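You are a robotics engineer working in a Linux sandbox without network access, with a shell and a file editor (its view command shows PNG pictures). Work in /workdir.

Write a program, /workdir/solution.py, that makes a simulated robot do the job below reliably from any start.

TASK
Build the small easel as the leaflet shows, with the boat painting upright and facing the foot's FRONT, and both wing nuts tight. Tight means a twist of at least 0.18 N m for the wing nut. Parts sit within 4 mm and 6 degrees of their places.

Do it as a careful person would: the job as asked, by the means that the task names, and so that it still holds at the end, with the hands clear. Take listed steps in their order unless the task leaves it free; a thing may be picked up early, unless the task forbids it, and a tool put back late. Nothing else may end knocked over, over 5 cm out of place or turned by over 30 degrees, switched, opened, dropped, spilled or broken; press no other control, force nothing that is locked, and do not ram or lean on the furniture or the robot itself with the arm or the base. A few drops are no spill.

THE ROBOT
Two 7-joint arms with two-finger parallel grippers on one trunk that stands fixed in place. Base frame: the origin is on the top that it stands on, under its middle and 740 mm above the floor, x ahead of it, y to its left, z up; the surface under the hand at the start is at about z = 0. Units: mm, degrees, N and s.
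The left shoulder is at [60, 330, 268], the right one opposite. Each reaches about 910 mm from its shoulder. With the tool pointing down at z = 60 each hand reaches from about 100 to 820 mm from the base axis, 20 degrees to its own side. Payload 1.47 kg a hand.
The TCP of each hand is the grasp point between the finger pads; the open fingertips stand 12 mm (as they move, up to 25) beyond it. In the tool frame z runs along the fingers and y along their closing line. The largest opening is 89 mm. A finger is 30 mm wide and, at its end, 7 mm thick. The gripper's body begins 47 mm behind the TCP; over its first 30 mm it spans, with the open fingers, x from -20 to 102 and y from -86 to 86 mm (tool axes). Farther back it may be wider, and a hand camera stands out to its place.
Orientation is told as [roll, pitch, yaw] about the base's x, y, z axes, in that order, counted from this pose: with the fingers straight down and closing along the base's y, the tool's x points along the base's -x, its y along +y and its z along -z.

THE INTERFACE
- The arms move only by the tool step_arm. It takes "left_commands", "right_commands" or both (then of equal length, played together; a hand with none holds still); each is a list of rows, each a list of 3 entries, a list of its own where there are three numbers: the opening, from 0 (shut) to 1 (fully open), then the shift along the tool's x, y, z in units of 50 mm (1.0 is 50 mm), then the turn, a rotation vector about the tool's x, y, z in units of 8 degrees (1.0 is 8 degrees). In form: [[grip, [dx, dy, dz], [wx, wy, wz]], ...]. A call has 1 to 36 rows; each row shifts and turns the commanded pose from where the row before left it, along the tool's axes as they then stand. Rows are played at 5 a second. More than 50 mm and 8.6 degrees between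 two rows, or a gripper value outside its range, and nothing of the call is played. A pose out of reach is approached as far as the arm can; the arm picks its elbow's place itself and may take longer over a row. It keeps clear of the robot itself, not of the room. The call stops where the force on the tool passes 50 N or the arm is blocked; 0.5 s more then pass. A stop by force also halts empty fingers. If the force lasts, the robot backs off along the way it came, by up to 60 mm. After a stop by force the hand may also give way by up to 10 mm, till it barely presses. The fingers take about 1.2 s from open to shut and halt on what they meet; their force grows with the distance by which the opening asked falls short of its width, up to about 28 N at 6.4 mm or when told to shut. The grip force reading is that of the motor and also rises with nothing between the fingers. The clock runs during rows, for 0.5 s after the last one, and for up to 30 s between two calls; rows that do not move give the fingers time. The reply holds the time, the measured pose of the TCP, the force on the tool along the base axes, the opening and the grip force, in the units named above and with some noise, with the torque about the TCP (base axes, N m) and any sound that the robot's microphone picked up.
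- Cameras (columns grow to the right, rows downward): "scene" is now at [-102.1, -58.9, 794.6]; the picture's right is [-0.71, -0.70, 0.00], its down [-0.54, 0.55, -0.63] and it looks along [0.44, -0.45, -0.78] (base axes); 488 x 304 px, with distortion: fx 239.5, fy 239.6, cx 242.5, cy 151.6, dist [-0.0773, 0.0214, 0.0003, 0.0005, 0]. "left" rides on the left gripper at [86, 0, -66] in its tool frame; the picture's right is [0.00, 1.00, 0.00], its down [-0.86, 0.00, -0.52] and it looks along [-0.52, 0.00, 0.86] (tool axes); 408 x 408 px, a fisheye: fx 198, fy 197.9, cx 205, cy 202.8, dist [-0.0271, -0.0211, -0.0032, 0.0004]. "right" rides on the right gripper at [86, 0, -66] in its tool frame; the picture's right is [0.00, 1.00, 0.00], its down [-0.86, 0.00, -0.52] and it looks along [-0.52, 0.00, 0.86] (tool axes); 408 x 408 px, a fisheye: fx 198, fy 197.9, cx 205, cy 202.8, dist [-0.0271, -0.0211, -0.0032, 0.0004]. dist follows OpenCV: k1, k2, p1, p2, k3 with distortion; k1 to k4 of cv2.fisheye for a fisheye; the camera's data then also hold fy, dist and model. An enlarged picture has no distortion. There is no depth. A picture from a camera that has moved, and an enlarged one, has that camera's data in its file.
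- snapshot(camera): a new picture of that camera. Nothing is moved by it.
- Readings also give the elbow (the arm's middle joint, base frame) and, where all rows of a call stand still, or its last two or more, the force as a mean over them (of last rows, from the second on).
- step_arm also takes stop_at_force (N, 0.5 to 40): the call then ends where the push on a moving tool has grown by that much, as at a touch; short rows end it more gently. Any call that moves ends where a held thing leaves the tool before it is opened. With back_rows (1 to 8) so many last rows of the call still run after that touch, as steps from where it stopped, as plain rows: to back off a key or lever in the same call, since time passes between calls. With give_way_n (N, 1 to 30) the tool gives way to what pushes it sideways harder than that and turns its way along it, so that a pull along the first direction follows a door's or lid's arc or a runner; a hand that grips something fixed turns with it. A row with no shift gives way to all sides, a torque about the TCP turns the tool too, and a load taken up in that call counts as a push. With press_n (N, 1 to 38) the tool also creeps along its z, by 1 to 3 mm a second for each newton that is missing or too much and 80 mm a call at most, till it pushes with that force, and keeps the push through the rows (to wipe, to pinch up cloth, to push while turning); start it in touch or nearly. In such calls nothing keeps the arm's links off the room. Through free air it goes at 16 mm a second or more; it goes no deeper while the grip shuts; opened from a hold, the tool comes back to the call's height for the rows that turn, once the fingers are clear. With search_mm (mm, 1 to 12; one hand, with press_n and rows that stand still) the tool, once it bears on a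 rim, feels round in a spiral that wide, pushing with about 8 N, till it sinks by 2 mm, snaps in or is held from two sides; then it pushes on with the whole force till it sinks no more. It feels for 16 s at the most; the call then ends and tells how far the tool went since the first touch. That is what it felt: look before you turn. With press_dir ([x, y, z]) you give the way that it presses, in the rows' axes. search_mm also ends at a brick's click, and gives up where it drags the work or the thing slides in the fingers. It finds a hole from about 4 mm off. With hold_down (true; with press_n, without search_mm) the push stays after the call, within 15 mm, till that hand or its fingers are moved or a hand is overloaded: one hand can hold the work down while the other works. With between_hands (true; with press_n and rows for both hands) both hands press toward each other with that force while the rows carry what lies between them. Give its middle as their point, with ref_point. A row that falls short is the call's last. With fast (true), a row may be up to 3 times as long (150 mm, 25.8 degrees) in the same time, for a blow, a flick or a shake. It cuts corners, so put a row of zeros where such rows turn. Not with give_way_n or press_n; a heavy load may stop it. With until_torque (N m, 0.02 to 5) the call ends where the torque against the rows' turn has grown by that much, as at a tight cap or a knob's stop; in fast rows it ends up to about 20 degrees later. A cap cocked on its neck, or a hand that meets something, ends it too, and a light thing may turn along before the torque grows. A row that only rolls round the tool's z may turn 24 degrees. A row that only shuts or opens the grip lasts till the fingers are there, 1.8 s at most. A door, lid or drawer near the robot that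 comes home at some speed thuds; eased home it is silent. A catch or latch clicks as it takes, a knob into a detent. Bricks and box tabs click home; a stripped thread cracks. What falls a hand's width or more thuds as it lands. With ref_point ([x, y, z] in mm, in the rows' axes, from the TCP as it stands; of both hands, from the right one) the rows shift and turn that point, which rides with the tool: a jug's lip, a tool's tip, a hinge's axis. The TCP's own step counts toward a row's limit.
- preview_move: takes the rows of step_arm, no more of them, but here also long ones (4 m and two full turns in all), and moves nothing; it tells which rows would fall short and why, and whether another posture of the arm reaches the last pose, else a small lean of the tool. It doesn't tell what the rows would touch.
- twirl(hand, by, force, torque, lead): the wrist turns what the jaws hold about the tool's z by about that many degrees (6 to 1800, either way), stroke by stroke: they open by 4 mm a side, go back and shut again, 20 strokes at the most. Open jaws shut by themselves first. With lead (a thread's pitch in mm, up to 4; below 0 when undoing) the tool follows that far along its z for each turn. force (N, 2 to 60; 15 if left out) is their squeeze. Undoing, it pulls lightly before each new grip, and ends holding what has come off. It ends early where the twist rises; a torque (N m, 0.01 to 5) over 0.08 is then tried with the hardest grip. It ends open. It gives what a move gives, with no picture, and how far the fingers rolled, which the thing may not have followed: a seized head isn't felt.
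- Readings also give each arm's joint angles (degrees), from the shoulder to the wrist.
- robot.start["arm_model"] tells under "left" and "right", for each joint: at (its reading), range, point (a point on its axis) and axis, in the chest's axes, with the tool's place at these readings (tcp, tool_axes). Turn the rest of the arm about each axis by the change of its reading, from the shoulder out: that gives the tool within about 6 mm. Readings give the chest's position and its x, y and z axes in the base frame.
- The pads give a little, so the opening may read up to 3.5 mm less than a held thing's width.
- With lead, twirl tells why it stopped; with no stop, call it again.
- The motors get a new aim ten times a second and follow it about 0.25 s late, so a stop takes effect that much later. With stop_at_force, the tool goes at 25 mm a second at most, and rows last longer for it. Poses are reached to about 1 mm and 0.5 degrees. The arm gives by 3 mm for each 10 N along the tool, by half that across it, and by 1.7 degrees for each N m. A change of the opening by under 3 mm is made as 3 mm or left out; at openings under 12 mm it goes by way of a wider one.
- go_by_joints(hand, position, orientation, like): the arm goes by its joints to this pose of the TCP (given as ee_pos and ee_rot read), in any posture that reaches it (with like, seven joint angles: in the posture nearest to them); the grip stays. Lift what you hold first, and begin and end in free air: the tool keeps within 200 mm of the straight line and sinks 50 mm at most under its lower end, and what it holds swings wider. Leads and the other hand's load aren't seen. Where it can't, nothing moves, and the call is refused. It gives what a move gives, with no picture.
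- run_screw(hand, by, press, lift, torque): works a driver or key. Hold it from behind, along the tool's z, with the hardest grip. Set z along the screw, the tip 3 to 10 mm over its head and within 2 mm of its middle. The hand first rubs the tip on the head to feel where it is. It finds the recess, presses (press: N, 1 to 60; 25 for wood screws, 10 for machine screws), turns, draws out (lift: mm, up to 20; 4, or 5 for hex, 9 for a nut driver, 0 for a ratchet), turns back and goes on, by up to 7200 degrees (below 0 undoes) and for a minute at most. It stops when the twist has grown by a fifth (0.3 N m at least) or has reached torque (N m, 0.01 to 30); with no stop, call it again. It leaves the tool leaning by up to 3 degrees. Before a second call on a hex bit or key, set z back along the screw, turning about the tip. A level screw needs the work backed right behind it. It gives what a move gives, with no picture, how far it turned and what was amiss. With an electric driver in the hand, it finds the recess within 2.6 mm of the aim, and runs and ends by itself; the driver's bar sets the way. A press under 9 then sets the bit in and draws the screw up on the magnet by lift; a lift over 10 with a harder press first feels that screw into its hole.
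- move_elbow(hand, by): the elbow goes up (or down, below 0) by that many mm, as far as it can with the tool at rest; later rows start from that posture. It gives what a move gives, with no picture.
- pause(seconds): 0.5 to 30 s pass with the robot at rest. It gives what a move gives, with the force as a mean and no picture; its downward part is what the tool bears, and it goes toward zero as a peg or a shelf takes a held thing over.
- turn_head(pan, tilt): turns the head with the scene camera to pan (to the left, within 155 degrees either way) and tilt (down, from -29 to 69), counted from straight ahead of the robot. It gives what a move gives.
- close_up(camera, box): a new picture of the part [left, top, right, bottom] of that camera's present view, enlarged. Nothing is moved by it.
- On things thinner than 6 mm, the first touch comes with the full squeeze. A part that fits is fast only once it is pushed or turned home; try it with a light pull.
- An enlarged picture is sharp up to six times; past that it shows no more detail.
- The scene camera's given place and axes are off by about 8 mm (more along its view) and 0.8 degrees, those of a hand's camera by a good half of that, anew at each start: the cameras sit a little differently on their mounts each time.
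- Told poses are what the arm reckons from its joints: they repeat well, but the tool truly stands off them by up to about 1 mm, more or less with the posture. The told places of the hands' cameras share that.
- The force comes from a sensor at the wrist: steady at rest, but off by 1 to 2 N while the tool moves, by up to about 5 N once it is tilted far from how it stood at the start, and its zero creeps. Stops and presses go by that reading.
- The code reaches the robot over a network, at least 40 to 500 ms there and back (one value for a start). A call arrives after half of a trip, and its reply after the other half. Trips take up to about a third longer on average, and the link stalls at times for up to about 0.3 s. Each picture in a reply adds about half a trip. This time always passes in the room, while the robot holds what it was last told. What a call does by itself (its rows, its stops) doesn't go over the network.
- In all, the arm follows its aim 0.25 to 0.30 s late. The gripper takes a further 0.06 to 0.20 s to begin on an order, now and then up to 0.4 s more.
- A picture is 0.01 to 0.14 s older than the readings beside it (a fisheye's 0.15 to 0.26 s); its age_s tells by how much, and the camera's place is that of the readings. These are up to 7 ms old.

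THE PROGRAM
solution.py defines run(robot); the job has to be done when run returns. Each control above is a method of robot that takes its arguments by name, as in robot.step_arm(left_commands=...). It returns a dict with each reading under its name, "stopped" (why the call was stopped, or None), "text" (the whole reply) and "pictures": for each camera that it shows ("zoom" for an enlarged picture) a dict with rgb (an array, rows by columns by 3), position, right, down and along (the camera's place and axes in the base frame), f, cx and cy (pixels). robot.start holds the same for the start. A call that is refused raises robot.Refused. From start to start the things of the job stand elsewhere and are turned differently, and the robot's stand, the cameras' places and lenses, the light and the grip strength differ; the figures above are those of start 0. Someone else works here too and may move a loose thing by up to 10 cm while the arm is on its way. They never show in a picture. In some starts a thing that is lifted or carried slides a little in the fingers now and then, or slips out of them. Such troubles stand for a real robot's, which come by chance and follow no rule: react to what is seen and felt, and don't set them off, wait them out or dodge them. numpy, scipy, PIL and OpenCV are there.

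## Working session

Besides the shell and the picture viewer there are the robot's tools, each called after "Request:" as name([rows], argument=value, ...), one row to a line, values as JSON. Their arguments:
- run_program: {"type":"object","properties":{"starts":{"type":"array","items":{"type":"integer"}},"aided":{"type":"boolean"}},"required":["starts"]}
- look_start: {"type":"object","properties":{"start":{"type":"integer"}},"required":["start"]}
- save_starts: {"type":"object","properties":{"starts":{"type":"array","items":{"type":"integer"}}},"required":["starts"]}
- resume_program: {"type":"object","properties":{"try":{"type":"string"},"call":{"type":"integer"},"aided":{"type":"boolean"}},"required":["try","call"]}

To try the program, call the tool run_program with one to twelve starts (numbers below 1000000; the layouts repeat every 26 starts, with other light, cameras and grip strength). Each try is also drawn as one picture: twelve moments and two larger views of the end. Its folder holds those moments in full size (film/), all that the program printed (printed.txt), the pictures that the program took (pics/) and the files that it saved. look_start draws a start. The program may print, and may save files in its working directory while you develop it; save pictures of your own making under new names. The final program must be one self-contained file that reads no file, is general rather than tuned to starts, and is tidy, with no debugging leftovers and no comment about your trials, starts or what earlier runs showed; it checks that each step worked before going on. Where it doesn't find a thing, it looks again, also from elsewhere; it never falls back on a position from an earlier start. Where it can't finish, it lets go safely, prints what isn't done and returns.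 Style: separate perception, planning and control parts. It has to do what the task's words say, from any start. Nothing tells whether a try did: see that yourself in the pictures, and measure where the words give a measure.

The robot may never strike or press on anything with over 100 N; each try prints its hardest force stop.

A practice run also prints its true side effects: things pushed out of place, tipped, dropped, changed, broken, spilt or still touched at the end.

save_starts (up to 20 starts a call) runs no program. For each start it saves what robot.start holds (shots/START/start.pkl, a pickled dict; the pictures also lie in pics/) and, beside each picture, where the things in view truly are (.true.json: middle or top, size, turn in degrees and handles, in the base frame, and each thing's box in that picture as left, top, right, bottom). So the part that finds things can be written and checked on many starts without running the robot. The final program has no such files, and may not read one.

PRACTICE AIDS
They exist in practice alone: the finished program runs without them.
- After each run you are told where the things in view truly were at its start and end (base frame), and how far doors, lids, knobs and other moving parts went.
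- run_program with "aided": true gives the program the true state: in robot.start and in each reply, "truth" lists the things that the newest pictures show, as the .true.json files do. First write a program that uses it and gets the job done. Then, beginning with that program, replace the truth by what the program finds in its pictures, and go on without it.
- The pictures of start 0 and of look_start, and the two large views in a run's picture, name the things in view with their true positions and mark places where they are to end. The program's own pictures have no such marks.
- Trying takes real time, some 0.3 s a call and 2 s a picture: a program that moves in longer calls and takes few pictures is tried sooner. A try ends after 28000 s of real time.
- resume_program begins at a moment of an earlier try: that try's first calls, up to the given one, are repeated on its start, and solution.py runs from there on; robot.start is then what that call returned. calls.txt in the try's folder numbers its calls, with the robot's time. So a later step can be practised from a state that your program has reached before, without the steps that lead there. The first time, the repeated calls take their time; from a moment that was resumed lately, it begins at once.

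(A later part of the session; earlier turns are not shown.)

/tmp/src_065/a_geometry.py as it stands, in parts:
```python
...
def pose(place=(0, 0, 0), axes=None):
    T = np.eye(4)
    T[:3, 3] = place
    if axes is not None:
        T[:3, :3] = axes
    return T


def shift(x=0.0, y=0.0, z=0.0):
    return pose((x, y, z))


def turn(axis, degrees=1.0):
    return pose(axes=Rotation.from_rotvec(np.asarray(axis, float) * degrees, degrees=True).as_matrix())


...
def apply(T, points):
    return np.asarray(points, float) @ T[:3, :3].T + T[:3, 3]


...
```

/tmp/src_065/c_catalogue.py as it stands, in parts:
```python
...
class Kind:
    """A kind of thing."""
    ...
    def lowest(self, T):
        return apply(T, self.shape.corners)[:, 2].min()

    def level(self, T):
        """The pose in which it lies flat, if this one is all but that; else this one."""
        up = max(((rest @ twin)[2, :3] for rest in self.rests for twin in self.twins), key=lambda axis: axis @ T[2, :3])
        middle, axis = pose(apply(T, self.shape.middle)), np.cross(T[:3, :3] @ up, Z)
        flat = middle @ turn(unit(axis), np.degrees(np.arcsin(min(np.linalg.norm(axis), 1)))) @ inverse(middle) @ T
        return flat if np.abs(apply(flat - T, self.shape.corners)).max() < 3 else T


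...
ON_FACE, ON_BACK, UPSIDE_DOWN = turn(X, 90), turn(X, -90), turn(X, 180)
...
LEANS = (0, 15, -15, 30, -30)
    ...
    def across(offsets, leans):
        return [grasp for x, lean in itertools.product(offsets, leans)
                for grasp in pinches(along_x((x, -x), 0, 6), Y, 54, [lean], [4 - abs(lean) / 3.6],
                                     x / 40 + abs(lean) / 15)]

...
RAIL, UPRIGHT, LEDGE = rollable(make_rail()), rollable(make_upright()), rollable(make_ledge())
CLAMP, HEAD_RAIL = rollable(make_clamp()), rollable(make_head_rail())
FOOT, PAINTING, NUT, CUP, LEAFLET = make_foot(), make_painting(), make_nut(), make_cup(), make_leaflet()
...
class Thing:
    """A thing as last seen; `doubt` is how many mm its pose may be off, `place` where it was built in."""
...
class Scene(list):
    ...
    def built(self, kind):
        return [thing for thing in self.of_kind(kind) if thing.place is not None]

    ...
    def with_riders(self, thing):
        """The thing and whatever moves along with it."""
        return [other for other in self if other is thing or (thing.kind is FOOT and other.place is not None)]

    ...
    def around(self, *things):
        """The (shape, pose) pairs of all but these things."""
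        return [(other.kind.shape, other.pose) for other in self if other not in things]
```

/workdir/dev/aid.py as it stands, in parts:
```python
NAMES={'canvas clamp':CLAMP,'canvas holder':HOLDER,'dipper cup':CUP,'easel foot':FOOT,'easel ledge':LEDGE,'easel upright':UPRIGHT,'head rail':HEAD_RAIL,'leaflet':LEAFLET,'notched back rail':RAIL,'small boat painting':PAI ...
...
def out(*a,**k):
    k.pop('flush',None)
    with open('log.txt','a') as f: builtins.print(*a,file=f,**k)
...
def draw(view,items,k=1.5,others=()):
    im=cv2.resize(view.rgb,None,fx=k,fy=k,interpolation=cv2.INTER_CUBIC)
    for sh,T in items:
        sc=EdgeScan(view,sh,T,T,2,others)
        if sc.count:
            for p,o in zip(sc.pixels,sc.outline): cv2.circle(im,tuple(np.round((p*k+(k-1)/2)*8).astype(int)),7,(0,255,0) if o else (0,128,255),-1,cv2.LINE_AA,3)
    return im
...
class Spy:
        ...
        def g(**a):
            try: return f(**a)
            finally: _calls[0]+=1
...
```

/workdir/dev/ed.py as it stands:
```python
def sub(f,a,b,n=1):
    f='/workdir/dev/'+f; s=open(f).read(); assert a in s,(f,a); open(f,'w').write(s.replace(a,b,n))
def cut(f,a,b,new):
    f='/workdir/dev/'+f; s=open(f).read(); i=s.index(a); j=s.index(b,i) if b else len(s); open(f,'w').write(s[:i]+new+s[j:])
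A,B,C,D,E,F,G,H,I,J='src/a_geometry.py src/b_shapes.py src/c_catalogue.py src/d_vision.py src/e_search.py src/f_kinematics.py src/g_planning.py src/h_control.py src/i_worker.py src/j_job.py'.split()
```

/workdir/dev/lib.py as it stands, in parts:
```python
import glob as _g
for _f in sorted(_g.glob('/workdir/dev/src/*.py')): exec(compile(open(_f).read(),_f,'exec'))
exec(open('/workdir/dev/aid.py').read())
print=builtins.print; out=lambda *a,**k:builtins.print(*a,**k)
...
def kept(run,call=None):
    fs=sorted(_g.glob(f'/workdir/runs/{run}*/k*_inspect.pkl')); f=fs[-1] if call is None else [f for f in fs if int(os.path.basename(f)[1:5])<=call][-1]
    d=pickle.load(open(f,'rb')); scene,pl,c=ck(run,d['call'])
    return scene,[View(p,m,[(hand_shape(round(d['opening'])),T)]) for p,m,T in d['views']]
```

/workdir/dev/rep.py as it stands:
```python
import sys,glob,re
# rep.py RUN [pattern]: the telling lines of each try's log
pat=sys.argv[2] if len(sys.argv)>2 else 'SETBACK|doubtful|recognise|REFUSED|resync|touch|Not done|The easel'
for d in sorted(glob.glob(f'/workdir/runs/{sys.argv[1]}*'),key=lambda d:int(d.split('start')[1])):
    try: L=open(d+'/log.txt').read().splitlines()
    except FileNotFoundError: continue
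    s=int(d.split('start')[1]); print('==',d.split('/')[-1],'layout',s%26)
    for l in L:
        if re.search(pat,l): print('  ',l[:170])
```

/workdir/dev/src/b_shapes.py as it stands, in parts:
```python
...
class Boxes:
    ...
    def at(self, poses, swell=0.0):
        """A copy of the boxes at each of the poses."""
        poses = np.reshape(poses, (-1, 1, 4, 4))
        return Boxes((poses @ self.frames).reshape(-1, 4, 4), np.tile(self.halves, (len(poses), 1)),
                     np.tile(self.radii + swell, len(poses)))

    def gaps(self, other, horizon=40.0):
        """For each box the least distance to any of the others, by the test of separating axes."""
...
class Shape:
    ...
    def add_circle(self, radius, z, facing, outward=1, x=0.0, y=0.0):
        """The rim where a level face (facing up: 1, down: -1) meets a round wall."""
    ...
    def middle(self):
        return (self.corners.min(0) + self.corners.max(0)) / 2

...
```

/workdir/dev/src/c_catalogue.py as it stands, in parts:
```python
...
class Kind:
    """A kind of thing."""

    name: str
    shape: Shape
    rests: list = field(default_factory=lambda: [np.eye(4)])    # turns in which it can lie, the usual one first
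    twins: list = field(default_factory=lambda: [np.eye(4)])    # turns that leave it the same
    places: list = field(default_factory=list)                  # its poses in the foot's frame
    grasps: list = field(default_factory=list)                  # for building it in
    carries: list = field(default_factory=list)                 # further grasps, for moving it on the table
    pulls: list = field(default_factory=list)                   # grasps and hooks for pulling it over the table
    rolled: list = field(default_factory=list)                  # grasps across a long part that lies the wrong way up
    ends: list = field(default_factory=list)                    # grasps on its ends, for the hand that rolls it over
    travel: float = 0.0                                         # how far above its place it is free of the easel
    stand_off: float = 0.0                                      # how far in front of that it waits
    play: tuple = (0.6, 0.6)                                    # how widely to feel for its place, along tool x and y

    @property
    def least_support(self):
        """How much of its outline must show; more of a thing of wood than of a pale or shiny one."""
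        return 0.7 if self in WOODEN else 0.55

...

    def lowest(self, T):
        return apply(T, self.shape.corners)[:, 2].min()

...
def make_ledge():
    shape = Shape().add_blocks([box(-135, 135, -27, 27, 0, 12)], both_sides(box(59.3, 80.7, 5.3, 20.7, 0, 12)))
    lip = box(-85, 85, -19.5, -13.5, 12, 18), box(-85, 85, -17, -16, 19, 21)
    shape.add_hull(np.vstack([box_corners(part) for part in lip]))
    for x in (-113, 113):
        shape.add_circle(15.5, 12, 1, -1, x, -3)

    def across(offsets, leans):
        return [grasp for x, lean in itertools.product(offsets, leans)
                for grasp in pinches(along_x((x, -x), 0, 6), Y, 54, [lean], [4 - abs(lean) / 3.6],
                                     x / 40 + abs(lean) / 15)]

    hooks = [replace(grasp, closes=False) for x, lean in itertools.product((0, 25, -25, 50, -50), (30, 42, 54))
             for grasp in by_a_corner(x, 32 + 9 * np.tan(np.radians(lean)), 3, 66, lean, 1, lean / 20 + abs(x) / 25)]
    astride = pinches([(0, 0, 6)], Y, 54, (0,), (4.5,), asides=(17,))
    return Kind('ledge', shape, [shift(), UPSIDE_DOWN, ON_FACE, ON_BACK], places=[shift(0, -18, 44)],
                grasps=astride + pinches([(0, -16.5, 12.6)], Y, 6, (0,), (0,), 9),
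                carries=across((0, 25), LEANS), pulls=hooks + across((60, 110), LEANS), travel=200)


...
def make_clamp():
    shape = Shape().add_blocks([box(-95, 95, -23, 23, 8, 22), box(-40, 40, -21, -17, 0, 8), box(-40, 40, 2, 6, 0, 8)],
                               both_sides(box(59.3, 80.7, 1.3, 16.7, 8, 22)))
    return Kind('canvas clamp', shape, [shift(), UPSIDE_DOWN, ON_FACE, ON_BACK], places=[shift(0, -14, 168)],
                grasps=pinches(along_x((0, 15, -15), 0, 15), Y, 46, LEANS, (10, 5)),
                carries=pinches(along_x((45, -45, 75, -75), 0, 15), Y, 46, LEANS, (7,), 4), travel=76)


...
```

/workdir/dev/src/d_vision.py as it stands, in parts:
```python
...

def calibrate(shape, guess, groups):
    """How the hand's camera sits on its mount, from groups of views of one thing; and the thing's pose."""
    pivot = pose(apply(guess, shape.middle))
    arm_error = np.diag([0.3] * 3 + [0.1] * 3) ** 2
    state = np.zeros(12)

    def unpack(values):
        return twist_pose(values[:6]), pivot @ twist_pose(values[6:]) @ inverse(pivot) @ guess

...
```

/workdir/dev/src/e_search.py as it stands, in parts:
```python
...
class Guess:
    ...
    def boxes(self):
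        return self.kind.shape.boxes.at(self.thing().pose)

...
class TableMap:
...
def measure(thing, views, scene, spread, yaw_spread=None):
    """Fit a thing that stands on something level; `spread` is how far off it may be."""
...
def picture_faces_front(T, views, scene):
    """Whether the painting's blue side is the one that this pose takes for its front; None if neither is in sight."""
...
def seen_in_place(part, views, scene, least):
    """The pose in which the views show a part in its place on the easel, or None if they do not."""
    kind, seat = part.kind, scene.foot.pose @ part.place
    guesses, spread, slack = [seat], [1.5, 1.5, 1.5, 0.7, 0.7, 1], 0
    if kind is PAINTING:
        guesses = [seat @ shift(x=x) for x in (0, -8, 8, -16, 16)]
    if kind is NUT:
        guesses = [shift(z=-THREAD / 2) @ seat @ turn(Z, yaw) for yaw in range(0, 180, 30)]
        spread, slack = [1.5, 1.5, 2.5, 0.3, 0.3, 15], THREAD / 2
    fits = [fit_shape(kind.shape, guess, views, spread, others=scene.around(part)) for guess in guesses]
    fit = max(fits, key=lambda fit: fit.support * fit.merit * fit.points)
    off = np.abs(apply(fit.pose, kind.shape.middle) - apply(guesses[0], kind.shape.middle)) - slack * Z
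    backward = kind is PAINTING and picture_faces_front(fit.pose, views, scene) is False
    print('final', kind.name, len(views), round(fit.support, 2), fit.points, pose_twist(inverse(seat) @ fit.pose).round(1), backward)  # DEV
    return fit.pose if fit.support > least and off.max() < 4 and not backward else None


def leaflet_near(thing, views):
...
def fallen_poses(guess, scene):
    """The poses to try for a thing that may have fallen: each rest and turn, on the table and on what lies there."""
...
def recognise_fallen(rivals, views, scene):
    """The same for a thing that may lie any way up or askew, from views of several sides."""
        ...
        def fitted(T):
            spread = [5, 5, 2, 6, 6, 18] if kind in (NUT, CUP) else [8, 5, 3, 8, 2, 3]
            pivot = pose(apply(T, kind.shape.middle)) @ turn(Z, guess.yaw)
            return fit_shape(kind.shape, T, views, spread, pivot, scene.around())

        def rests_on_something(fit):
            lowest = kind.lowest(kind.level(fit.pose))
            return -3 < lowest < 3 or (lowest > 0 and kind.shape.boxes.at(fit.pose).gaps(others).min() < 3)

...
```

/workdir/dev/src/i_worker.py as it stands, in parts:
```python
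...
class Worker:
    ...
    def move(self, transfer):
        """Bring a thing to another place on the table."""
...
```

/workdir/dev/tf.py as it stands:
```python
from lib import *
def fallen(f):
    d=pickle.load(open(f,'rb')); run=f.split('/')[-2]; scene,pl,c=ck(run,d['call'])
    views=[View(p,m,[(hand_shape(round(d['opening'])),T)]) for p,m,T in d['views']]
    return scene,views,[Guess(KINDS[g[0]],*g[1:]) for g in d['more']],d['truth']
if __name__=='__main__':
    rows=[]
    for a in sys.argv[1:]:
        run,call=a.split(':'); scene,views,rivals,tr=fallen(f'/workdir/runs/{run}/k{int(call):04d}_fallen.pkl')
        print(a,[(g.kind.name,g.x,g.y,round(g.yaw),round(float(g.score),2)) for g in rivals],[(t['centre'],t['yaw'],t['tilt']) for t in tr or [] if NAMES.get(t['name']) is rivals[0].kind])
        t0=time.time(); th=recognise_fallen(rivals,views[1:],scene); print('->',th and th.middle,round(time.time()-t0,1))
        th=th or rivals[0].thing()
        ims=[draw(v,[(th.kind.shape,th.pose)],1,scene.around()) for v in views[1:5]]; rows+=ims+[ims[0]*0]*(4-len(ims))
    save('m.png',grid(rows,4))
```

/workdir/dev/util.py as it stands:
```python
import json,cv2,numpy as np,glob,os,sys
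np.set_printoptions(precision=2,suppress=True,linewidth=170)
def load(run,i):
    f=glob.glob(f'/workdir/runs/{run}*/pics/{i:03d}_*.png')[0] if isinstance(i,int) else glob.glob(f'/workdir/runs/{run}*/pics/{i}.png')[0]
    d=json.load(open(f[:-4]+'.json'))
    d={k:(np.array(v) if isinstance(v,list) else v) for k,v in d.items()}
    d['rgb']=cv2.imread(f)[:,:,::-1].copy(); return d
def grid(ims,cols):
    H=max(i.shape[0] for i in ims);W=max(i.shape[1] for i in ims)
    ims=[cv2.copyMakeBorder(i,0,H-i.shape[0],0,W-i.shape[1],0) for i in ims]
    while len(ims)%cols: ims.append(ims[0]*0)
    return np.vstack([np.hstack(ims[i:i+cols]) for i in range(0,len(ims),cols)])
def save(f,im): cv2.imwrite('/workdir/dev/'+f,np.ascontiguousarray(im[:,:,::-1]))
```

```bash
cd /workdir/dev; cp -r src /tmp/src_067; cat > /tmp/e1.py <<'EOF'
import sys; sys.path.insert(0,'/workdir/dev')
from ed import *
sub(C,"""    twins: list = field(default_factory=lambda: [np.eye(4)])    # turns that leave it the same
""","""    twins: list = field(default_factory=lambda: [np.eye(4)])    # turns that leave it the same
    flips: list = field(default_factory=list)                   # turns that leave all but its ribs the same
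""")
sub(C,"""    return Kind('ledge', shape, [shift(), UPSIDE_DOWN, ON_FACE, ON_BACK], places=[shift(0, -18, 44)],
""","""    return Kind('ledge', shape, [shift(), UPSIDE_DOWN, ON_FACE, ON_BACK],
                flips=[shift(z=12) @ turn(Y, 180)], places=[shift(0, -18, 44)],
""")
sub(C,"""    return Kind('canvas clamp', shape, [shift(), UPSIDE_DOWN, ON_FACE, ON_BACK], places=[shift(0, -14, 168)],
""","""    return Kind('canvas clamp', shape, [shift(), UPSIDE_DOWN, ON_FACE, ON_BACK],
                flips=[shift(z=30) @ turn(Y, 180)], places=[shift(0, -14, 168)],
""")
sub(D,"""def calibrate(shape, guess, groups):""","""def evidence(shape, T, views, others):
    \"\"\"For a shape in this pose, how many points of its edges show in the views, less those that should but do not.\"\"\"
    total = 0.0
    for scan in (EdgeScan(view, shape, T, T, 1, others) for view in views):
        if scan.count:
            near = np.abs(scan.offsets) <= np.maximum(0.6 * scan.scale, 1)[:, None]
            total += np.log(np.clip((scan.contrast * near).max(1) / 0.06, 1 / np.e, np.e)).sum()
    return total


def calibrate(shape, guess, groups):""")
EOF
python /tmp/e1.py
cat > tflip.py <<'EOF'
from lib import *
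import glob,io,contextlib
from tf import fallen
from multiprocessing import Pool
def job(f):
    try: scene,views,rivals,tr=fallen(f)
    except Exception as e: return None
    if not any(g.kind in (CLAMP,LEDGE) for g in rivals): return None
    with contextlib.redirect_stdout(io.StringIO()): th=recognise_fallen(rivals,views[1:],scene)
    if th is None or not th.kind.flips: return None
    ev=[evidence(th.kind.shape,T,views[1:],scene.around()) for T in (th.pose,th.pose@th.kind.flips[0])]
    return f"{f.split('/')[-2]}:{os.path.basename(f)[1:5]} {th.kind.name} {th.middle.round()} {th.pose[2,:3].round(2)} nv {len(views)} ev {ev[0]:.0f} flip {ev[1]:.0f} low {th.kind.lowest(th.pose@th.kind.flips[0]):.0f} {[(t['centre'],t['tilt']) for t in tr or [] if NAMES.get(t['name']) is th.kind]}"
cv2.setNumThreads(1)
fs=sorted(glob.glob('/workdir/runs/*/k*_fallen.pkl')); print(len(fs))
with Pool(2) as p:
    for o in p.imap(job,fs):
        if o: print(o,flush=True)
EOF
timeout 560 python tflip.py
```

```text
409
056_start0:0910 canvas clamp [ 520. -306.   11.] [0. 0. 1.] nv 5 ev 935 flip 764 low 8 [([522.0, -306.0, 11.0], 0)]
056_start0:0977 canvas clamp [ 474. -327.   11.] [0. 0. 1.] nv 5 ev 909 flip 563 low 8 [([475.0, -326.0, 11.0], 0)]
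058_start151:0358 ledge [ 747. -432.   11.] [-0.  0.  1.] nv 5 ev 1936 flip 888 low -9 []
058_start151:0382 ledge [ 746. -432.   11.] [-0.  0.  1.] nv 4 ev 1648 flip 747 low -9 []
058_start151:0413 ledge [ 747. -432.   11.] [-0.  0.  1.] nv 5 ev 1936 flip 888 low -9 []
058_start151:0455 ledge [ 746. -432.   11.] [-0.  0.  1.] nv 4 ev 1489 flip 674 low -9 []
058_start151:0501 ledge [ 747. -432.   11.] [-0.  0.  1.] nv 4 ev 1634 flip 746 low -9 []
058_start151:0538 ledge [ 747. -432.   11.] [-0.  0.  1.] nv 5 ev 1928 flip 888 low -9 []
058_start151:0577 ledge [ 747. -432.   11.] [0. 0. 1.] nv 4 ev 1489 flip 675 low -9 []
058_start151:0605 ledge [ 746. -432.   11.] [-0.  0.  1.] nv 4 ev 1637 flip 747 low -9 []
058_start151:0638 ledge [ 746. -432.   11.] [-0.  0.  1.] nv 5 ev 1932 flip 888 low -9 []
058_start151:0677 ledge [ 746. -432.   11.] [-0.  0.  1.] nv 4 ev 1490 flip 675 low -9 []
058_start151:0700 ledge [ 747. -432.   11.] [-0.  0.  1.] nv 4 ev 1490 flip 675 low -9 []
058_start151:0732 ledge [ 747. -432.   11.] [-0.  0.  1.] nv 5 ev 1933 flip 888 low -9 []
058_start151:0794 ledge [ 747. -432.   11.] [-0.  0.  1.] nv 4 ev 1491 flip 675 low -9 []
058_start151:0822 ledge [ 747. -432.   11.] [-0.  0.  1.] nv 4 ev 1645 flip 747 low -9 []
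058_start151:0858 ledge [ 747. -432.   11.] [-0.  0.  1.] nv 5 ev 1931 flip 888 low -9 []
058_start151:0897 ledge [ 747. -432.   11.] [-0.  0.  1.] nv 4 ev 1492 flip 675 low -9 []
058_start151:0925 ledge [ 746. -431.   11.] [-0.  0.  1.] nv 4 ev 1644 flip 745 low -9 []
058_start151:0959 ledge [ 747. -432.   11.] [-0.  0.  1.] nv 5 ev 1936 flip 888 low -9 []
058_start151:0998 ledge [ 747. -432.   11.] [-0.  0.  1.] nv 4 ev 1489 flip 675 low -9 []
058_start151:1021 ledge [ 746. -432.   11.] [-0.  0.  1.] nv 4 ev 1488 flip 675 low -9 []
058_start151:1055 ledge [ 747. -432.   11.] [-0.  0.  1.] nv 5 ev 1933 flip 888 low -9 []
058_start153:0191 ledge [ 812. -501.   11.] [ 0. -0.  1.] nv 4 ev 1002 flip 634 low -9 []
058_start154:0479 canvas clamp [238. 138.  11.] [0. 0. 1.] nv 4 ev 718 flip 516 low 8 []
062_start160:0409 ledge [ 596. -257.   37.] [ 0.   -0.25 -0.97] nv 5 ev 975 flip 1191 low 29 []
063_start160:0407 ledge [ 578. -481.    7.] [-0.   -0.21 -0.98] nv 5 ev 950 flip 1194 low -0 []
064_start170:0304 ledge [ 599. -527.   11.] [ 0. -0.  1.] nv 5 ev 2145 flip 893 low -9 []
064_start177:0334 ledge [ 868. -461.   11.] [0. 0. 1.] nv 4 ev 1516 flip 742 low -9 []
064_start178:0197 ledge [233.  40.  11.] [0. 0. 1.] nv 5 ev 1982 flip 882 low -9 []
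065_start181:0161 canvas clamp [288.  56.  19.] [0.16 0.01 0.99] nv 5 ev 979 flip 489 low -0 []
065_start188:0157 ledge [176. 142.  11.] [-0.  0.  1.] nv 4 ev 1389 flip 611 low -9 []
067_start198:0468 canvas clamp [ 465. -268.   19.] [-0.16  0.05  0.99] nv 4 ev 665 flip 1108 low 0 []
```

```bash
cd /workdir/dev; cat > t1.py <<'EOF'
from lib import *
from tf import fallen
import io,contextlib
scene,views,rivals,tr=fallen('/workdir/runs/063_start160/k0407_fallen.pkl')
th=recognise_fallen(rivals,views[1:],scene)
rows=[]
for T in (th.pose,th.pose@th.kind.flips[0]):
    rows+=[draw(v,[(th.kind.shape,T)],1,scene.around()) for v in views[1:5]]
    print([round(evidence(th.kind.shape,T,[v],scene.around())) for v in views[1:5]])
rows+=[v.rgb for v in views[1:5]]
save('m.png',grid(rows,4))
EOF
python t1.py; python rep.py 063 2>/dev/null | head -30 | cut -c1-200
```

```text
       ledge sup 0.95 merit 0.785 low 0.4 [ 578. -481.    8.] [-0.   -0.21 -0.98]
       ledge sup 0.95 merit 0.785 low 0.4 [ 578. -481.    8.] [-0.   -0.21 -0.98]
       ledge sup 0.95 merit 0.784 low 0.4 [ 578. -481.    8.] [-0.   -0.21 -0.98]
       ledge sup 0.95 merit 0.782 low 0.4 [ 578. -481.    8.] [-0.   -0.2  -0.98]
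       ledge sup 0.95 merit 0.781 low 0.5 [ 578. -481.    8.] [-0.   -0.2  -0.98]
       ledge sup 0.95 merit 0.780 low 0.5 [ 578. -481.    8.] [-0.   -0.2  -0.98]
       ledge sup 0.81 merit 0.550 low 0.2 [ 578. -479.   16.] [ 0.   -0.21  0.98]
       ledge sup 0.95 merit 0.785 low 0.4 [ 578. -481.    8.] [-0.   -0.21 -0.98]
       ledge sup 0.95 merit 0.785 low 0.4 [ 578. -481.    8.] [-0.   -0.21 -0.98]
       ledge sup 0.95 merit 0.785 low 0.4 [ 578. -481.    8.] [-0.   -0.21 -0.98]
       ledge sup 0.95 merit 0.785 low 0.4 [ 578. -481.    8.] [-0.   -0.21 -0.98]
       ledge sup 0.95 merit 0.785 low 0.4 [ 578. -481.    8.] [-0.   -0.21 -0.98]
       ledge sup 0.95 merit 0.785 low 0.4 [ 578. -481.    8.] [-0.   -0.21 -0.98]
       ledge sup 0.82 merit 0.551 low 0.2 [ 578. -479.   16.] [ 0.   -0.21  0.98]
[240, 237, 223, 249]
[285, 235, 324, 350]
== 063_start160 layout 4
   resync 1.13 0.12
   resync 1.22 0.12
   resync 1.22 0.25
   Not done []
```

View /workdir/dev/m.png

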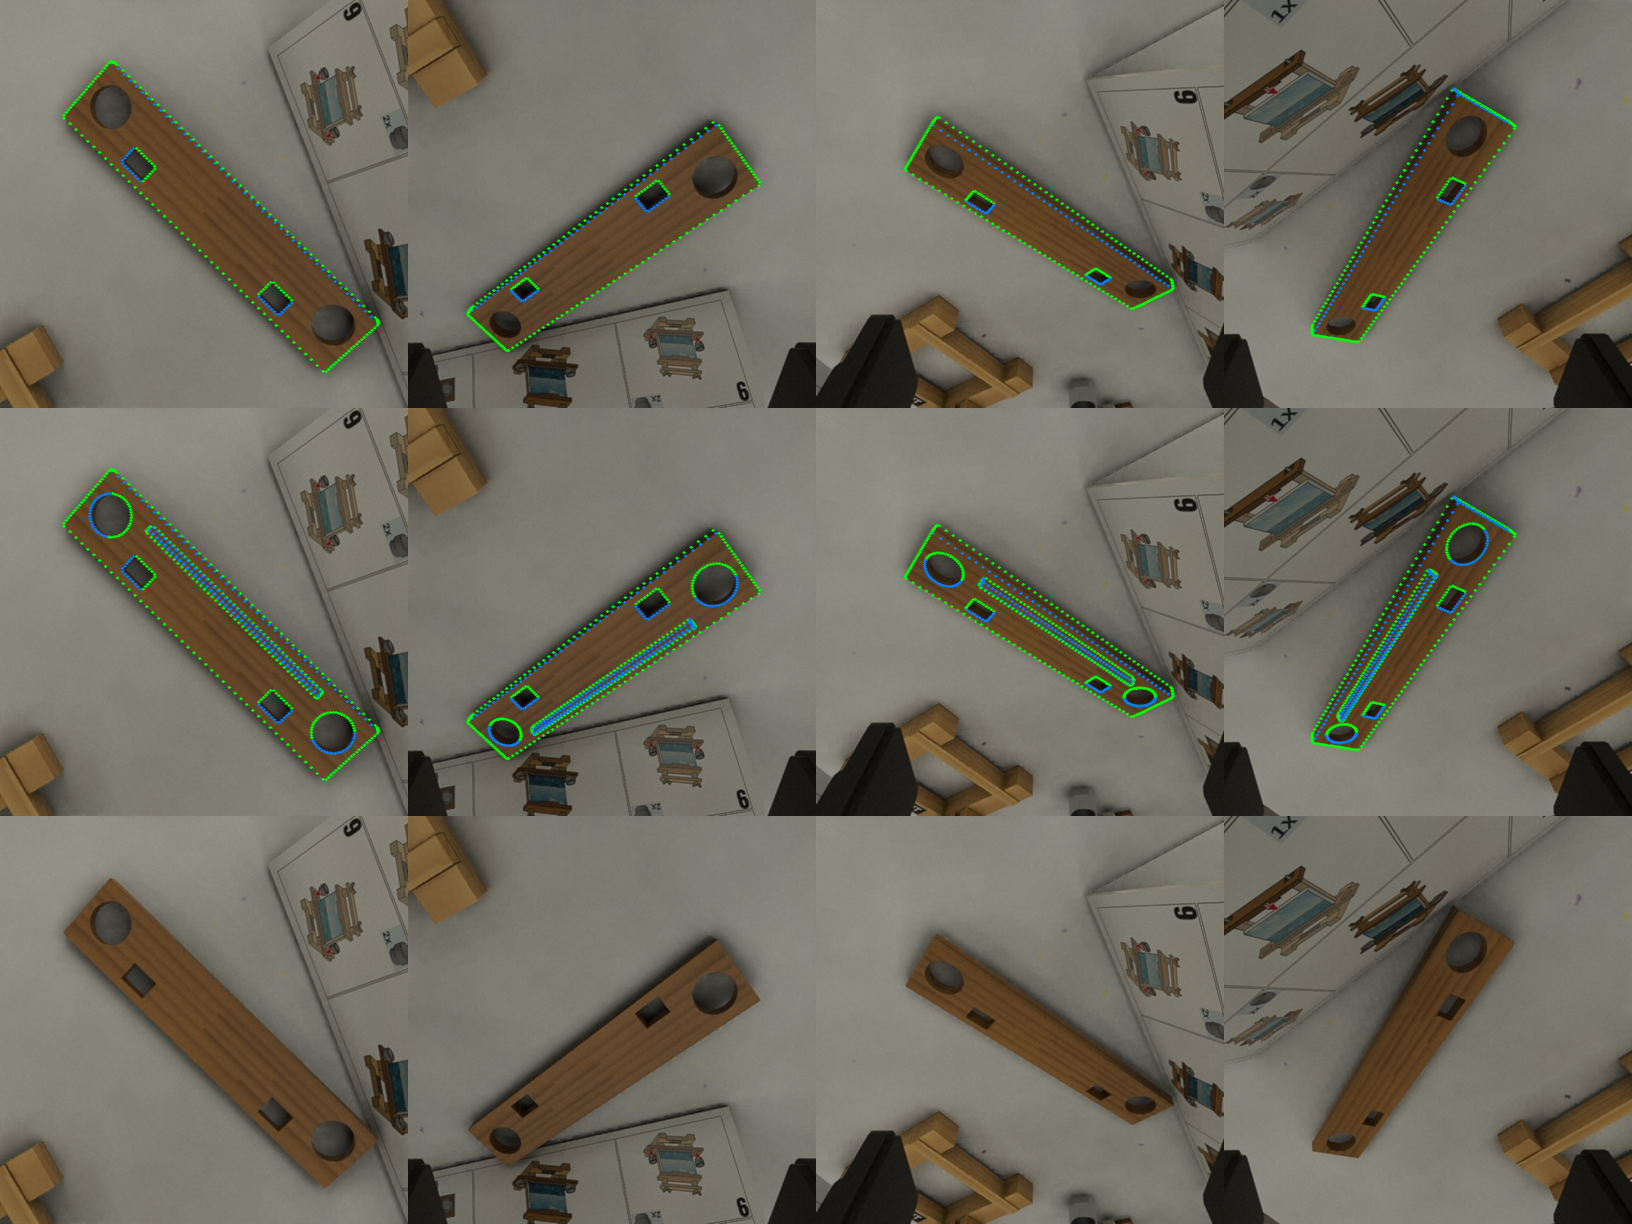

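```bash
cd /workdir/dev; cat > /tmp/e1.py <<'EOF'
import sys; sys.path.insert(0,'/workdir/dev')
from ed import *
sub(C,"""        shape.add_circle(15.5, 12, 1, -1, x, -3)
""","""        shape.add_circle(15.5, 12, 1, -1, x, -3).add_circle(15.5, 0, -1, -1, x, -3)
""")
sub(D,"max(1) / 0.06, 1 / np.e","max(1) / 0.065, 1 / np.e")
EOF
python /tmp/e1.py; sed -i "s/^fs=sorted(glob.glob('\/workdir\/runs\/\*\/k\*_fallen.pkl'))/fs=[f for f in sorted(glob.glob('\/workdir\/runs\/*\/k*_fallen.pkl')) if '058_start151' not in f]/" tflip.py; timeout 560 python tflip.py
cat > t2.py <<'EOF'
# flips on kept inspections
from lib import *
import glob as _g,io,contextlib
from multiprocessing import Pool
def job(f):
    run=f.split('/')[-2]; call=int(os.path.basename(f)[1:5]); scene,views=kept(run,call); foot=scene.foot
    fit=measure(foot,views,scene,4); scene.move(foot,FOOT.level(fit.pose)); out=[]
    for p in scene.with_riders(foot):
        if not p.kind.flips: continue
        with contextlib.redirect_stdout(io.StringIO()): s=seen_in_place(p,views,scene,.35)
        if s is None: out.append('lost'); continue
        ev=[evidence(p.kind.shape,T,views,scene.around(p)) for T in (s,s@p.kind.flips[0])]
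        out.append(f'{p.kind.name} {ev[0]:.0f} {ev[1]-ev[0]:.0f}')
    return f'{run} {call} '+' | '.join(out)
cv2.setNumThreads(1)
fs=[f for a in sys.argv[1:] for f in sorted(_g.glob(f'/workdir/runs/{a}*/k*_inspect.pkl'))]
with Pool(2) as p:
    for o in p.imap(job,fs): print(o[:250],flush=True)
EOF
```

```text
386
056_start0:0910 canvas clamp [ 520. -306.   11.] [0. 0. 1.] nv 5 ev 933 flip 707 low 8 [([522.0, -306.0, 11.0], 0)]
056_start0:0977 canvas clamp [ 474. -327.   11.] [0. 0. 1.] nv 5 ev 905 flip 507 low 8 [([475.0, -326.0, 11.0], 0)]
058_start153:0191 ledge [ 812. -501.   11.] [ 0. -0.  1.] nv 4 ev 994 flip 844 low -9 []
058_start154:0479 canvas clamp [238. 138.  11.] [0. 0. 1.] nv 4 ev 716 flip 475 low 8 []
062_start160:0409 ledge [ 596. -257.   37.] [ 0.   -0.25 -0.97] nv 5 ev 1335 flip 1125 low 29 []
063_start160:0407 ledge [ 578. -481.    7.] [-0.   -0.21 -0.98] nv 5 ev 1325 flip 1117 low -0 []
064_start170:0304 ledge [ 599. -527.   11.] [ 0. -0.  1.] nv 5 ev 2119 flip 1273 low -9 []
064_start177:0334 ledge [ 868. -461.   11.] [0. 0. 1.] nv 4 ev 1490 flip 1028 low -9 []
064_start178:0197 ledge [233.  40.  11.] [0. 0. 1.] nv 5 ev 1953 flip 1261 low -9 []
065_start181:0161 canvas clamp [288.  56.  19.] [0.16 0.01 0.99] nv 5 ev 974 flip 432 low -0 []
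065_start188:0157 ledge [176. 142.  11.] [-0.  0.  1.] nv 4 ev 1376 flip 896 low -9 []
067_start198:0468 canvas clamp [ 465. -268.   19.] [-0.16  0.05  0.99] nv 4 ev 660 flip 1078 low 0 []
```

```bash
cd /workdir/dev; timeout 570 python t2.py 064 065 067 | awk 'NF>3' | grep -v "067_start181\|067_start202" | head -90
```

```text
multiprocessing.pool.RemoteTraceback: 
"""
Traceback (most recent call last):
  File "/workdir/dev/t2.py", line 10, in job
    with contextlib.redirect_stdout(io.StringIO()): s=seen_in_place(p,views,scene,.35)
                                                      ~~~~~~~~~~~~~^^^^^^^^^^^^^^^^^^^
  File "/workdir/dev/src/e_search.py", line 217, in seen_in_place
    kind, seat = part.kind, scene.foot.pose @ part.place
                            ~~~~~~~~~~~~~~~~^~~~~~~~~~~~
ValueError: matmul: Input operand 1 does not have enough dimensions (has 0, gufunc core with signature (n?,k),(k,m?)->(n?,m?) requires 1)
"""

The above exception was the direct cause of the following exception:

Traceback (most recent call last):
  File "/workdir/dev/t2.py", line 18, in <module>
    for o in p.imap(job,fs): print(o[:250],flush=True)
             ~~~~~~^^^^^^^^
ValueError: matmul: Input operand 1 does not have enough dimensions (has 0, gufunc core with signature (n?,k),(k,m?)->(n?,m?) requires 1)
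```

```bash
cd /workdir/dev; cat > /tmp/e1.py <<'EOF'
import sys; sys.path.insert(0,'/workdir/dev')
from ed import *
l="""    flips: list = field(default_factory=list)                   # turns that leave all but its ribs the same
"""
sub(C,l,"")
sub(C,"    travel: float = 0.0  ",l+"    travel: float = 0.0  ")
sub(C,"""ON_FACE, ON_BACK],
                flips=[shift(z=12) @ turn(Y, 180)], places=[shift(0, -18, 44)],
""","""ON_FACE, ON_BACK], places=[shift(0, -18, 44)],
""")
sub(C,"""pulls=hooks + across((60, 110), LEANS), travel=200)""","""pulls=hooks + across((60, 110), LEANS),
                flips=[shift(z=12) @ turn(Y, 180)], travel=200)""")
sub(C,"""ON_FACE, ON_BACK],
                flips=[shift(z=30) @ turn(Y, 180)], places=[shift(0, -14, 168)],
""","""ON_FACE, ON_BACK], places=[shift(0, -14, 168)],
""")
sub(C,"""Y, 46, LEANS, (7,), 4), travel=76)""","""Y, 46, LEANS, (7,), 4),
                flips=[shift(z=30) @ turn(Y, 180)], travel=76)""")
EOF
python /tmp/e1.py; timeout 570 python t2.py 064 065 067 | awk 'NF>3' | grep -v "067_start181\|067_start202" | head -90
```

```text
064_start164 808 canvas clamp 891 14 | ledge 883 -293
064_start170 789 canvas clamp 1102 -44 | ledge 1846 -394
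064_start170 898 canvas clamp 1084 -22 | ledge 1097 -361
064_start171 812 canvas clamp 1203 2 | ledge 2114 -729
064_start171 903 canvas clamp 1215 -33 | ledge 1430 -740
064_start172 662 canvas clamp 1153 -6 | ledge 2138 -762
064_start172 871 canvas clamp 1174 74 | ledge 1517 -796
064_start173 783 canvas clamp 1522 -116 | ledge 1701 -757
064_start174 739 canvas clamp 1192 73 | ledge 1204 -403
064_start175 865 canvas clamp 566 101 | ledge -162 544
064_start175 942 canvas clamp 479 205 | ledge -127 527
064_start175 954 canvas clamp 575 96 | ledge 537 -56
064_start176 743 canvas clamp 980 28 | ledge 1185 -430
064_start177 679 canvas clamp 1156 -67 | ledge 2168 -841
064_start177 861 canvas clamp 1167 -44 | ledge 2172 -844
064_start177 924 canvas clamp 1173 -38 | ledge 2170 -840
064_start177 1011 canvas clamp 1187 -34 | ledge 1636 -854
064_start178 625 canvas clamp 533 7 | ledge 893 -86
064_start178 832 canvas clamp 527 -29 | ledge 524 -61
064_start179 763 canvas clamp 974 26 | ledge 1180 -438
064_start180 672 canvas clamp 432 154 | ledge 930 -85
064_start180 802 canvas clamp 465 171 | ledge 923 -78
064_start180 891 canvas clamp 482 183 | ledge 588 -81
065_start181 812 ledge 1752 -473 | canvas clamp 968 -19
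065_start182 561 canvas clamp 1077 -247 | ledge 1882 -415
065_start182 783 canvas clamp 1500 -182 | ledge 1701 -733
065_start183 776 canvas clamp 1555 -76 | ledge 1735 -800
065_start184 730 canvas clamp 1296 -167 | ledge 2447 -847
065_start184 830 canvas clamp 1312 -83 | ledge 1589 -760
065_start185 774 canvas clamp 991 -163 | ledge 1865 -415
065_start185 1074 canvas clamp 1059 45 | ledge 1136 -372
065_start185 1090 canvas clamp 1047 48 | ledge 1133 -374
065_start186 578 canvas clamp 1191 -56 | ledge 1799 -483
065_start186 873 canvas clamp 1061 74 | ledge 1883 -498
065_start186 965 canvas clamp 1078 37 | ledge 1279 -494
065_start187 671 ledge 1324 -371 | canvas clamp 811 -162
065_start187 778 ledge 1367 -719 | canvas clamp 1263 -367
065_start188 826 canvas clamp 973 31 | ledge 1428 -438
065_start188 884 canvas clamp 977 55 | ledge 1150 -424
065_start189 977 canvas clamp 1404 -214 | ledge 1614 -737
065_start190 693 canvas clamp 979 -35 | ledge 1770 -378
065_start190 786 canvas clamp 971 -29 | ledge 1022 -364
065_start191 547 canvas clamp 1058 -211 | ledge 1882 -448
065_start191 755 canvas clamp 1116 -94 | ledge 1194 -438
065_start192 834 ledge 1262 -449 | canvas clamp 925 151
067_start185 689 canvas clamp 990 -140 | ledge 1879 -435
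067_start185 783 canvas clamp 1053 14 | ledge 1113 -349
067_start193 591 canvas clamp 515 165 | ledge 976 -88
067_start193 811 canvas clamp 525 163 | ledge 730 -87
067_start193 866 canvas clamp 541 155 | ledge 640 -82
067_start194 765 canvas clamp 468 149 | ledge 876 -95
067_start194 851 canvas clamp 462 221 | ledge 591 -76
067_start195 806 canvas clamp 997 72 | ledge 1096 -362
067_start196 556 ledge 1819 -386 | canvas clamp 1054 -48
067_start196 769 ledge 1090 -384 | canvas clamp 1044 -9
067_start197 849 canvas clamp 1095 -112 | ledge 1288 -671
067_start198 485 ledge 1657 -532
067_start198 641 ledge 2037 -738 | canvas clamp 801 771
067_start198 717 ledge 2032 -734 | canvas clamp 812 762
067_start198 971 ledge 2042 -735 | canvas clamp 815 714
067_start198 1037 ledge 2050 -735 | canvas clamp 828 758
067_start198 1134 ledge 1406 -739 | canvas clamp 837 700
067_start199 762 canvas clamp 1378 -302 | ledge 1608 -728
067_start200 755 canvas clamp 1150 77 | ledge 1162 -360
067_start201 758 canvas clamp 852 74 | ledge 1075 -376
```

```bash
cd /workdir/dev; cat > t1.py <<'EOF'
from lib import *
rows=[]
for run,call in (('064_start175',865),('067_start194',851)):
    scene,views=kept(run,call); foot=scene.foot
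    fit=measure(foot,views,scene,4); scene.move(foot,FOOT.level(fit.pose))
    p=scene.built(LEDGE)[0]; s=seen_in_place(p,views,scene,.35)
    rows+=([draw(v,[(p.kind.shape,s)],1,scene.around(p)) for v in views[1::2]]+[views[1].rgb*0]*4)[:4]
    rows+=([v.rgb for v in views[1::2]]+[views[1].rgb*0]*4)[:4]
save('m.png',grid(rows,4))
EOF
python t1.py
```

```text
final ledge 4 0.52 597 [ 0.4  0.2 -0.2 -0.  -0.   0. ] False
final ledge 4 0.91 665 [-0.1  0.5 -0.  -0.1 -0.   0.1] False
```

View /workdir/dev/m.png

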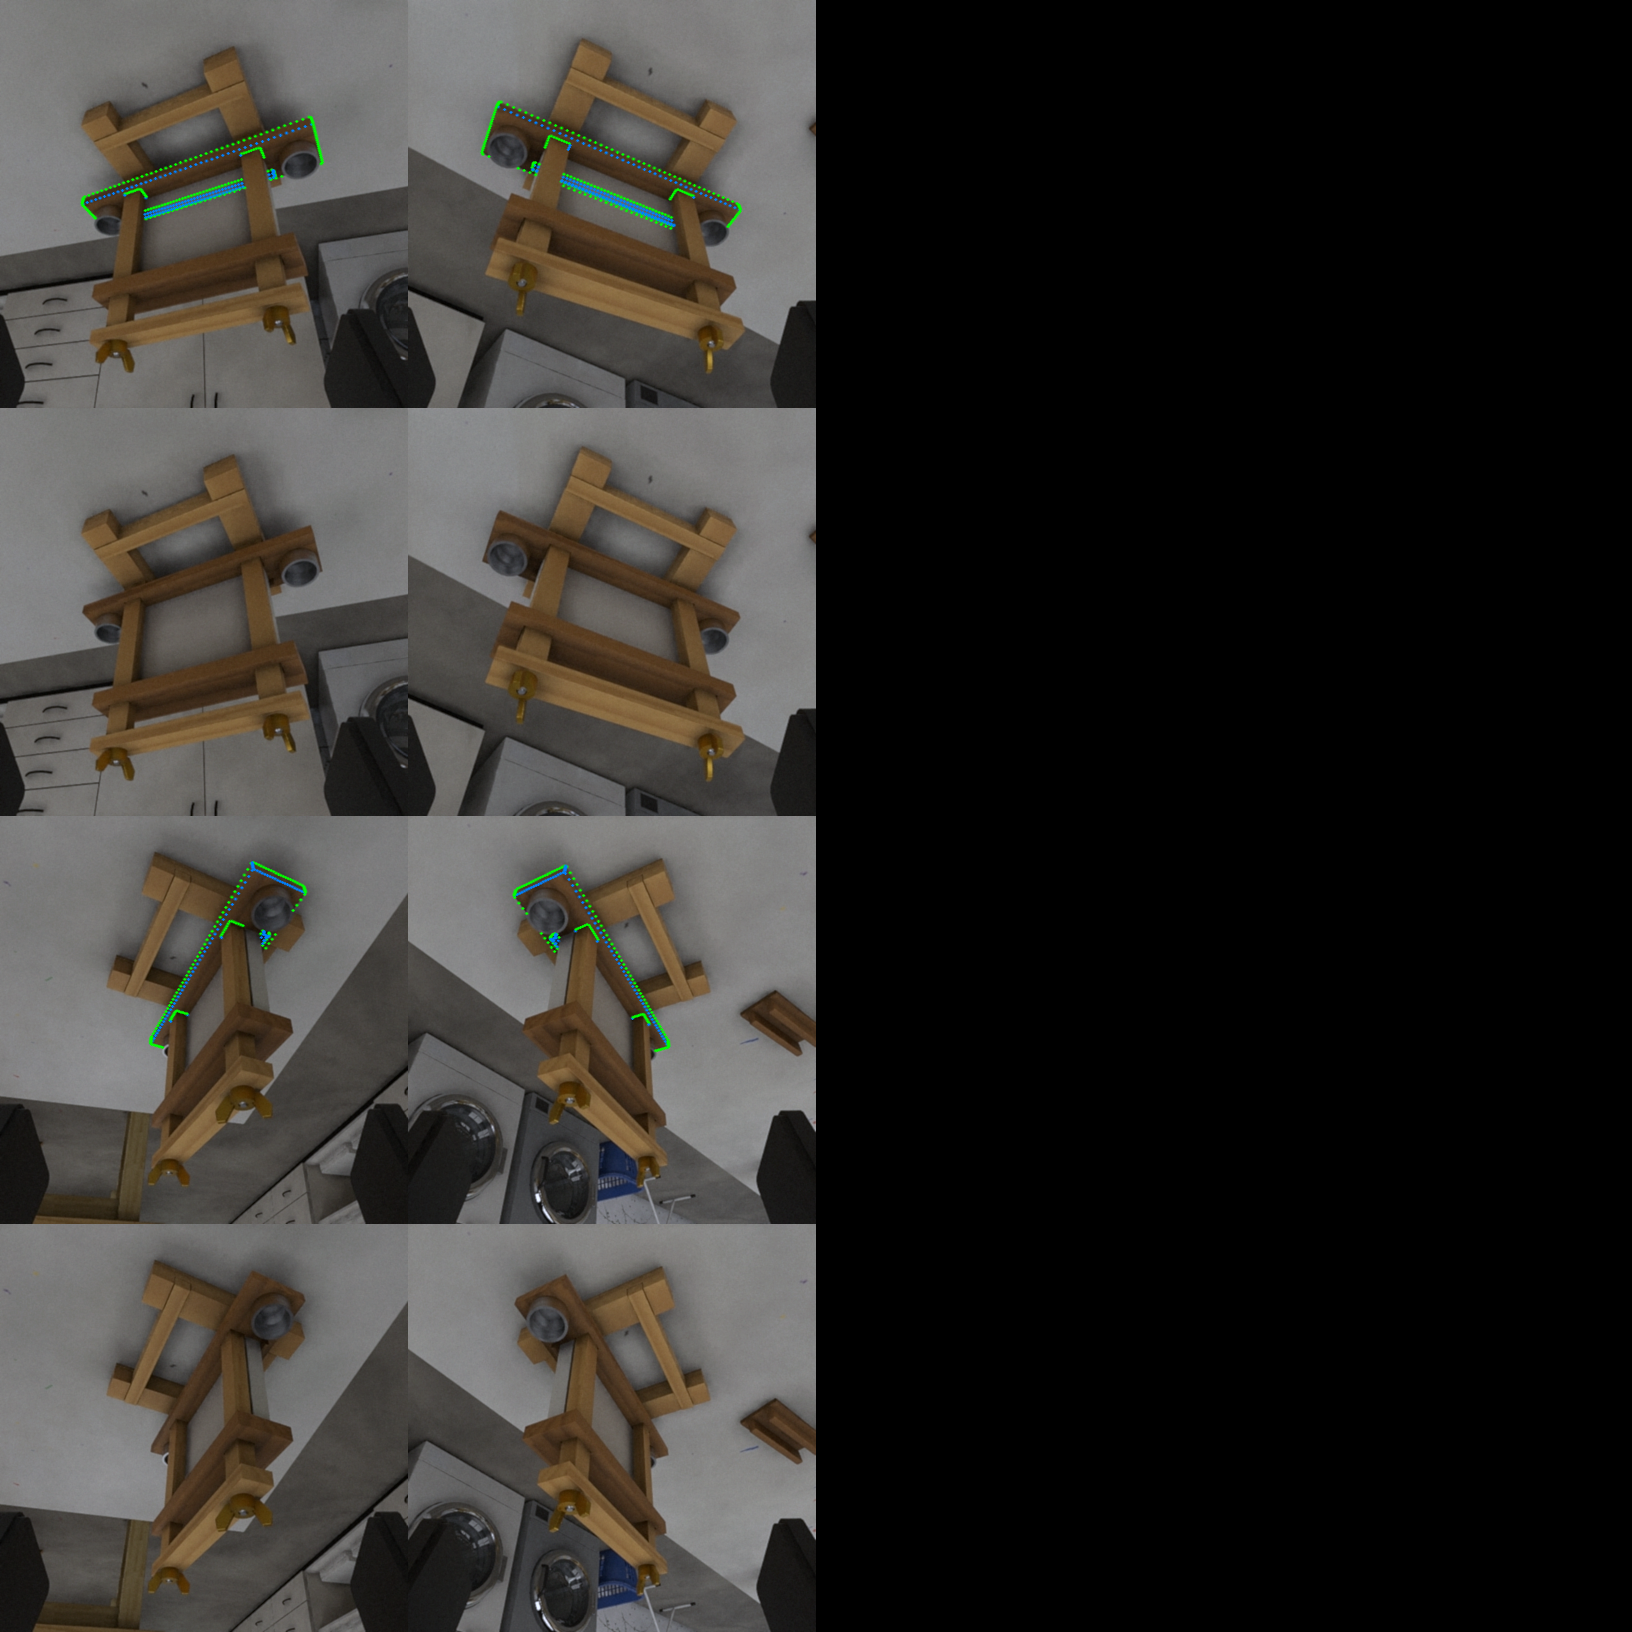

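```bash
cd /workdir/dev; cat > /tmp/e1.py <<'EOF'
import sys; sys.path.insert(0,'/workdir/dev')
from ed import *
sub(E,"""    backward = kind is PAINTING and picture_faces_front(fit.pose, views, scene) is False
""","""    backward = kind is PAINTING and picture_faces_front(fit.pose, views, scene) is False
    if kind is CLAMP:
        right, wrong = (evidence(kind.shape, T, views, scene.around(part)) for T in kind.either_way(fit.pose))
        backward = wrong > 1.7 * right > 0
""")
sub(C,"""    def lowest(self, T):""","""    def either_way(self, T):
        \"\"\"This pose, and those that would look all but the same.\"\"\"
        return [T] + [T @ flip for flip in self.flips]

    def lowest(self, T):""")
cut(E,"        def rests_on_something(fit):",None,"""        def is_borne(T):
            lowest = kind.lowest(kind.level(T))
            return -3 < lowest < 3 or (lowest > 0 and kind.shape.boxes.at(T).gaps(others).min() < 3)

        fits = sorted(map(fitted, fallen_poses(guess, scene)), key=lambda fit: -fit.merit)
        fits = fits[:3] + [fit for fit in fits[3:] if is_borne(fit.pose)][:4]
        for fit in fits + [fitted(fit.pose) for fit in fits]:
            merit = fit.merit + 0.03 * (abs(kind.level(fit.pose)[2, :3] @ kind.rests[0][2, :3] - 1) < 1e-6)
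            print('      ', kind.name, 'sup %.2f merit %.3f low %.1f' % (fit.support, fit.merit, kind.lowest(fit.pose)), apply(fit.pose, kind.shape.middle).round(), fit.pose[2, :3].round(2)) if fit.support > 0.6 and is_borne(fit.pose) else None  # DEV
            if fit.support > 0.6 and merit > highest and is_borne(fit.pose):
                found = kind.level(max(filter(is_borne, kind.either_way(fit.pose)),
                                       key=lambda T: evidence(kind.shape, T, views, scene.around())))
                lowest = kind.lowest(found)
                best, highest = Thing(kind, shift(z=-lowest * (lowest < 3)) @ found, 1.5), merit
    return best
""")
EOF
python /tmp/e1.py; timeout 500 python tflip.py
```

```text
386
056_start0:0910 canvas clamp [ 520. -306.   11.] [0. 0. 1.] nv 5 ev 933 flip 707 low 8 [([522.0, -306.0, 11.0], 0)]
056_start0:0977 canvas clamp [ 474. -327.   11.] [0. 0. 1.] nv 5 ev 905 flip 507 low 8 [([475.0, -326.0, 11.0], 0)]
058_start153:0191 ledge [ 812. -501.   11.] [ 0. -0.  1.] nv 4 ev 994 flip 844 low -9 []
058_start154:0479 canvas clamp [238. 138.  11.] [0. 0. 1.] nv 4 ev 716 flip 475 low 8 []
062_start160:0409 ledge [ 596. -257.   37.] [ 0.   -0.25 -0.97] nv 5 ev 1335 flip 1125 low 29 []
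063_start160:0407 ledge [ 578. -481.    7.] [-0.   -0.21 -0.98] nv 5 ev 1325 flip 1117 low -0 []
064_start170:0304 ledge [ 599. -527.   11.] [ 0. -0.  1.] nv 5 ev 2119 flip 1273 low -9 []
064_start177:0334 ledge [ 868. -461.   11.] [0. 0. 1.] nv 4 ev 1490 flip 1028 low -9 []
064_start178:0197 ledge [233.  40.  11.] [0. 0. 1.] nv 5 ev 1953 flip 1261 low -9 []
065_start181:0161 canvas clamp [288.  56.  19.] [0.16 0.01 0.99] nv 5 ev 974 flip 432 low -0 []
065_start188:0157 ledge [176. 142.  11.] [-0.  0.  1.] nv 4 ev 1376 flip 896 low -9 []
067_start198:0468 canvas clamp [ 466. -267.   27.] [ 0.16  0.05 -0.99] nv 4 ev 1078 flip 660 low 0 []
```

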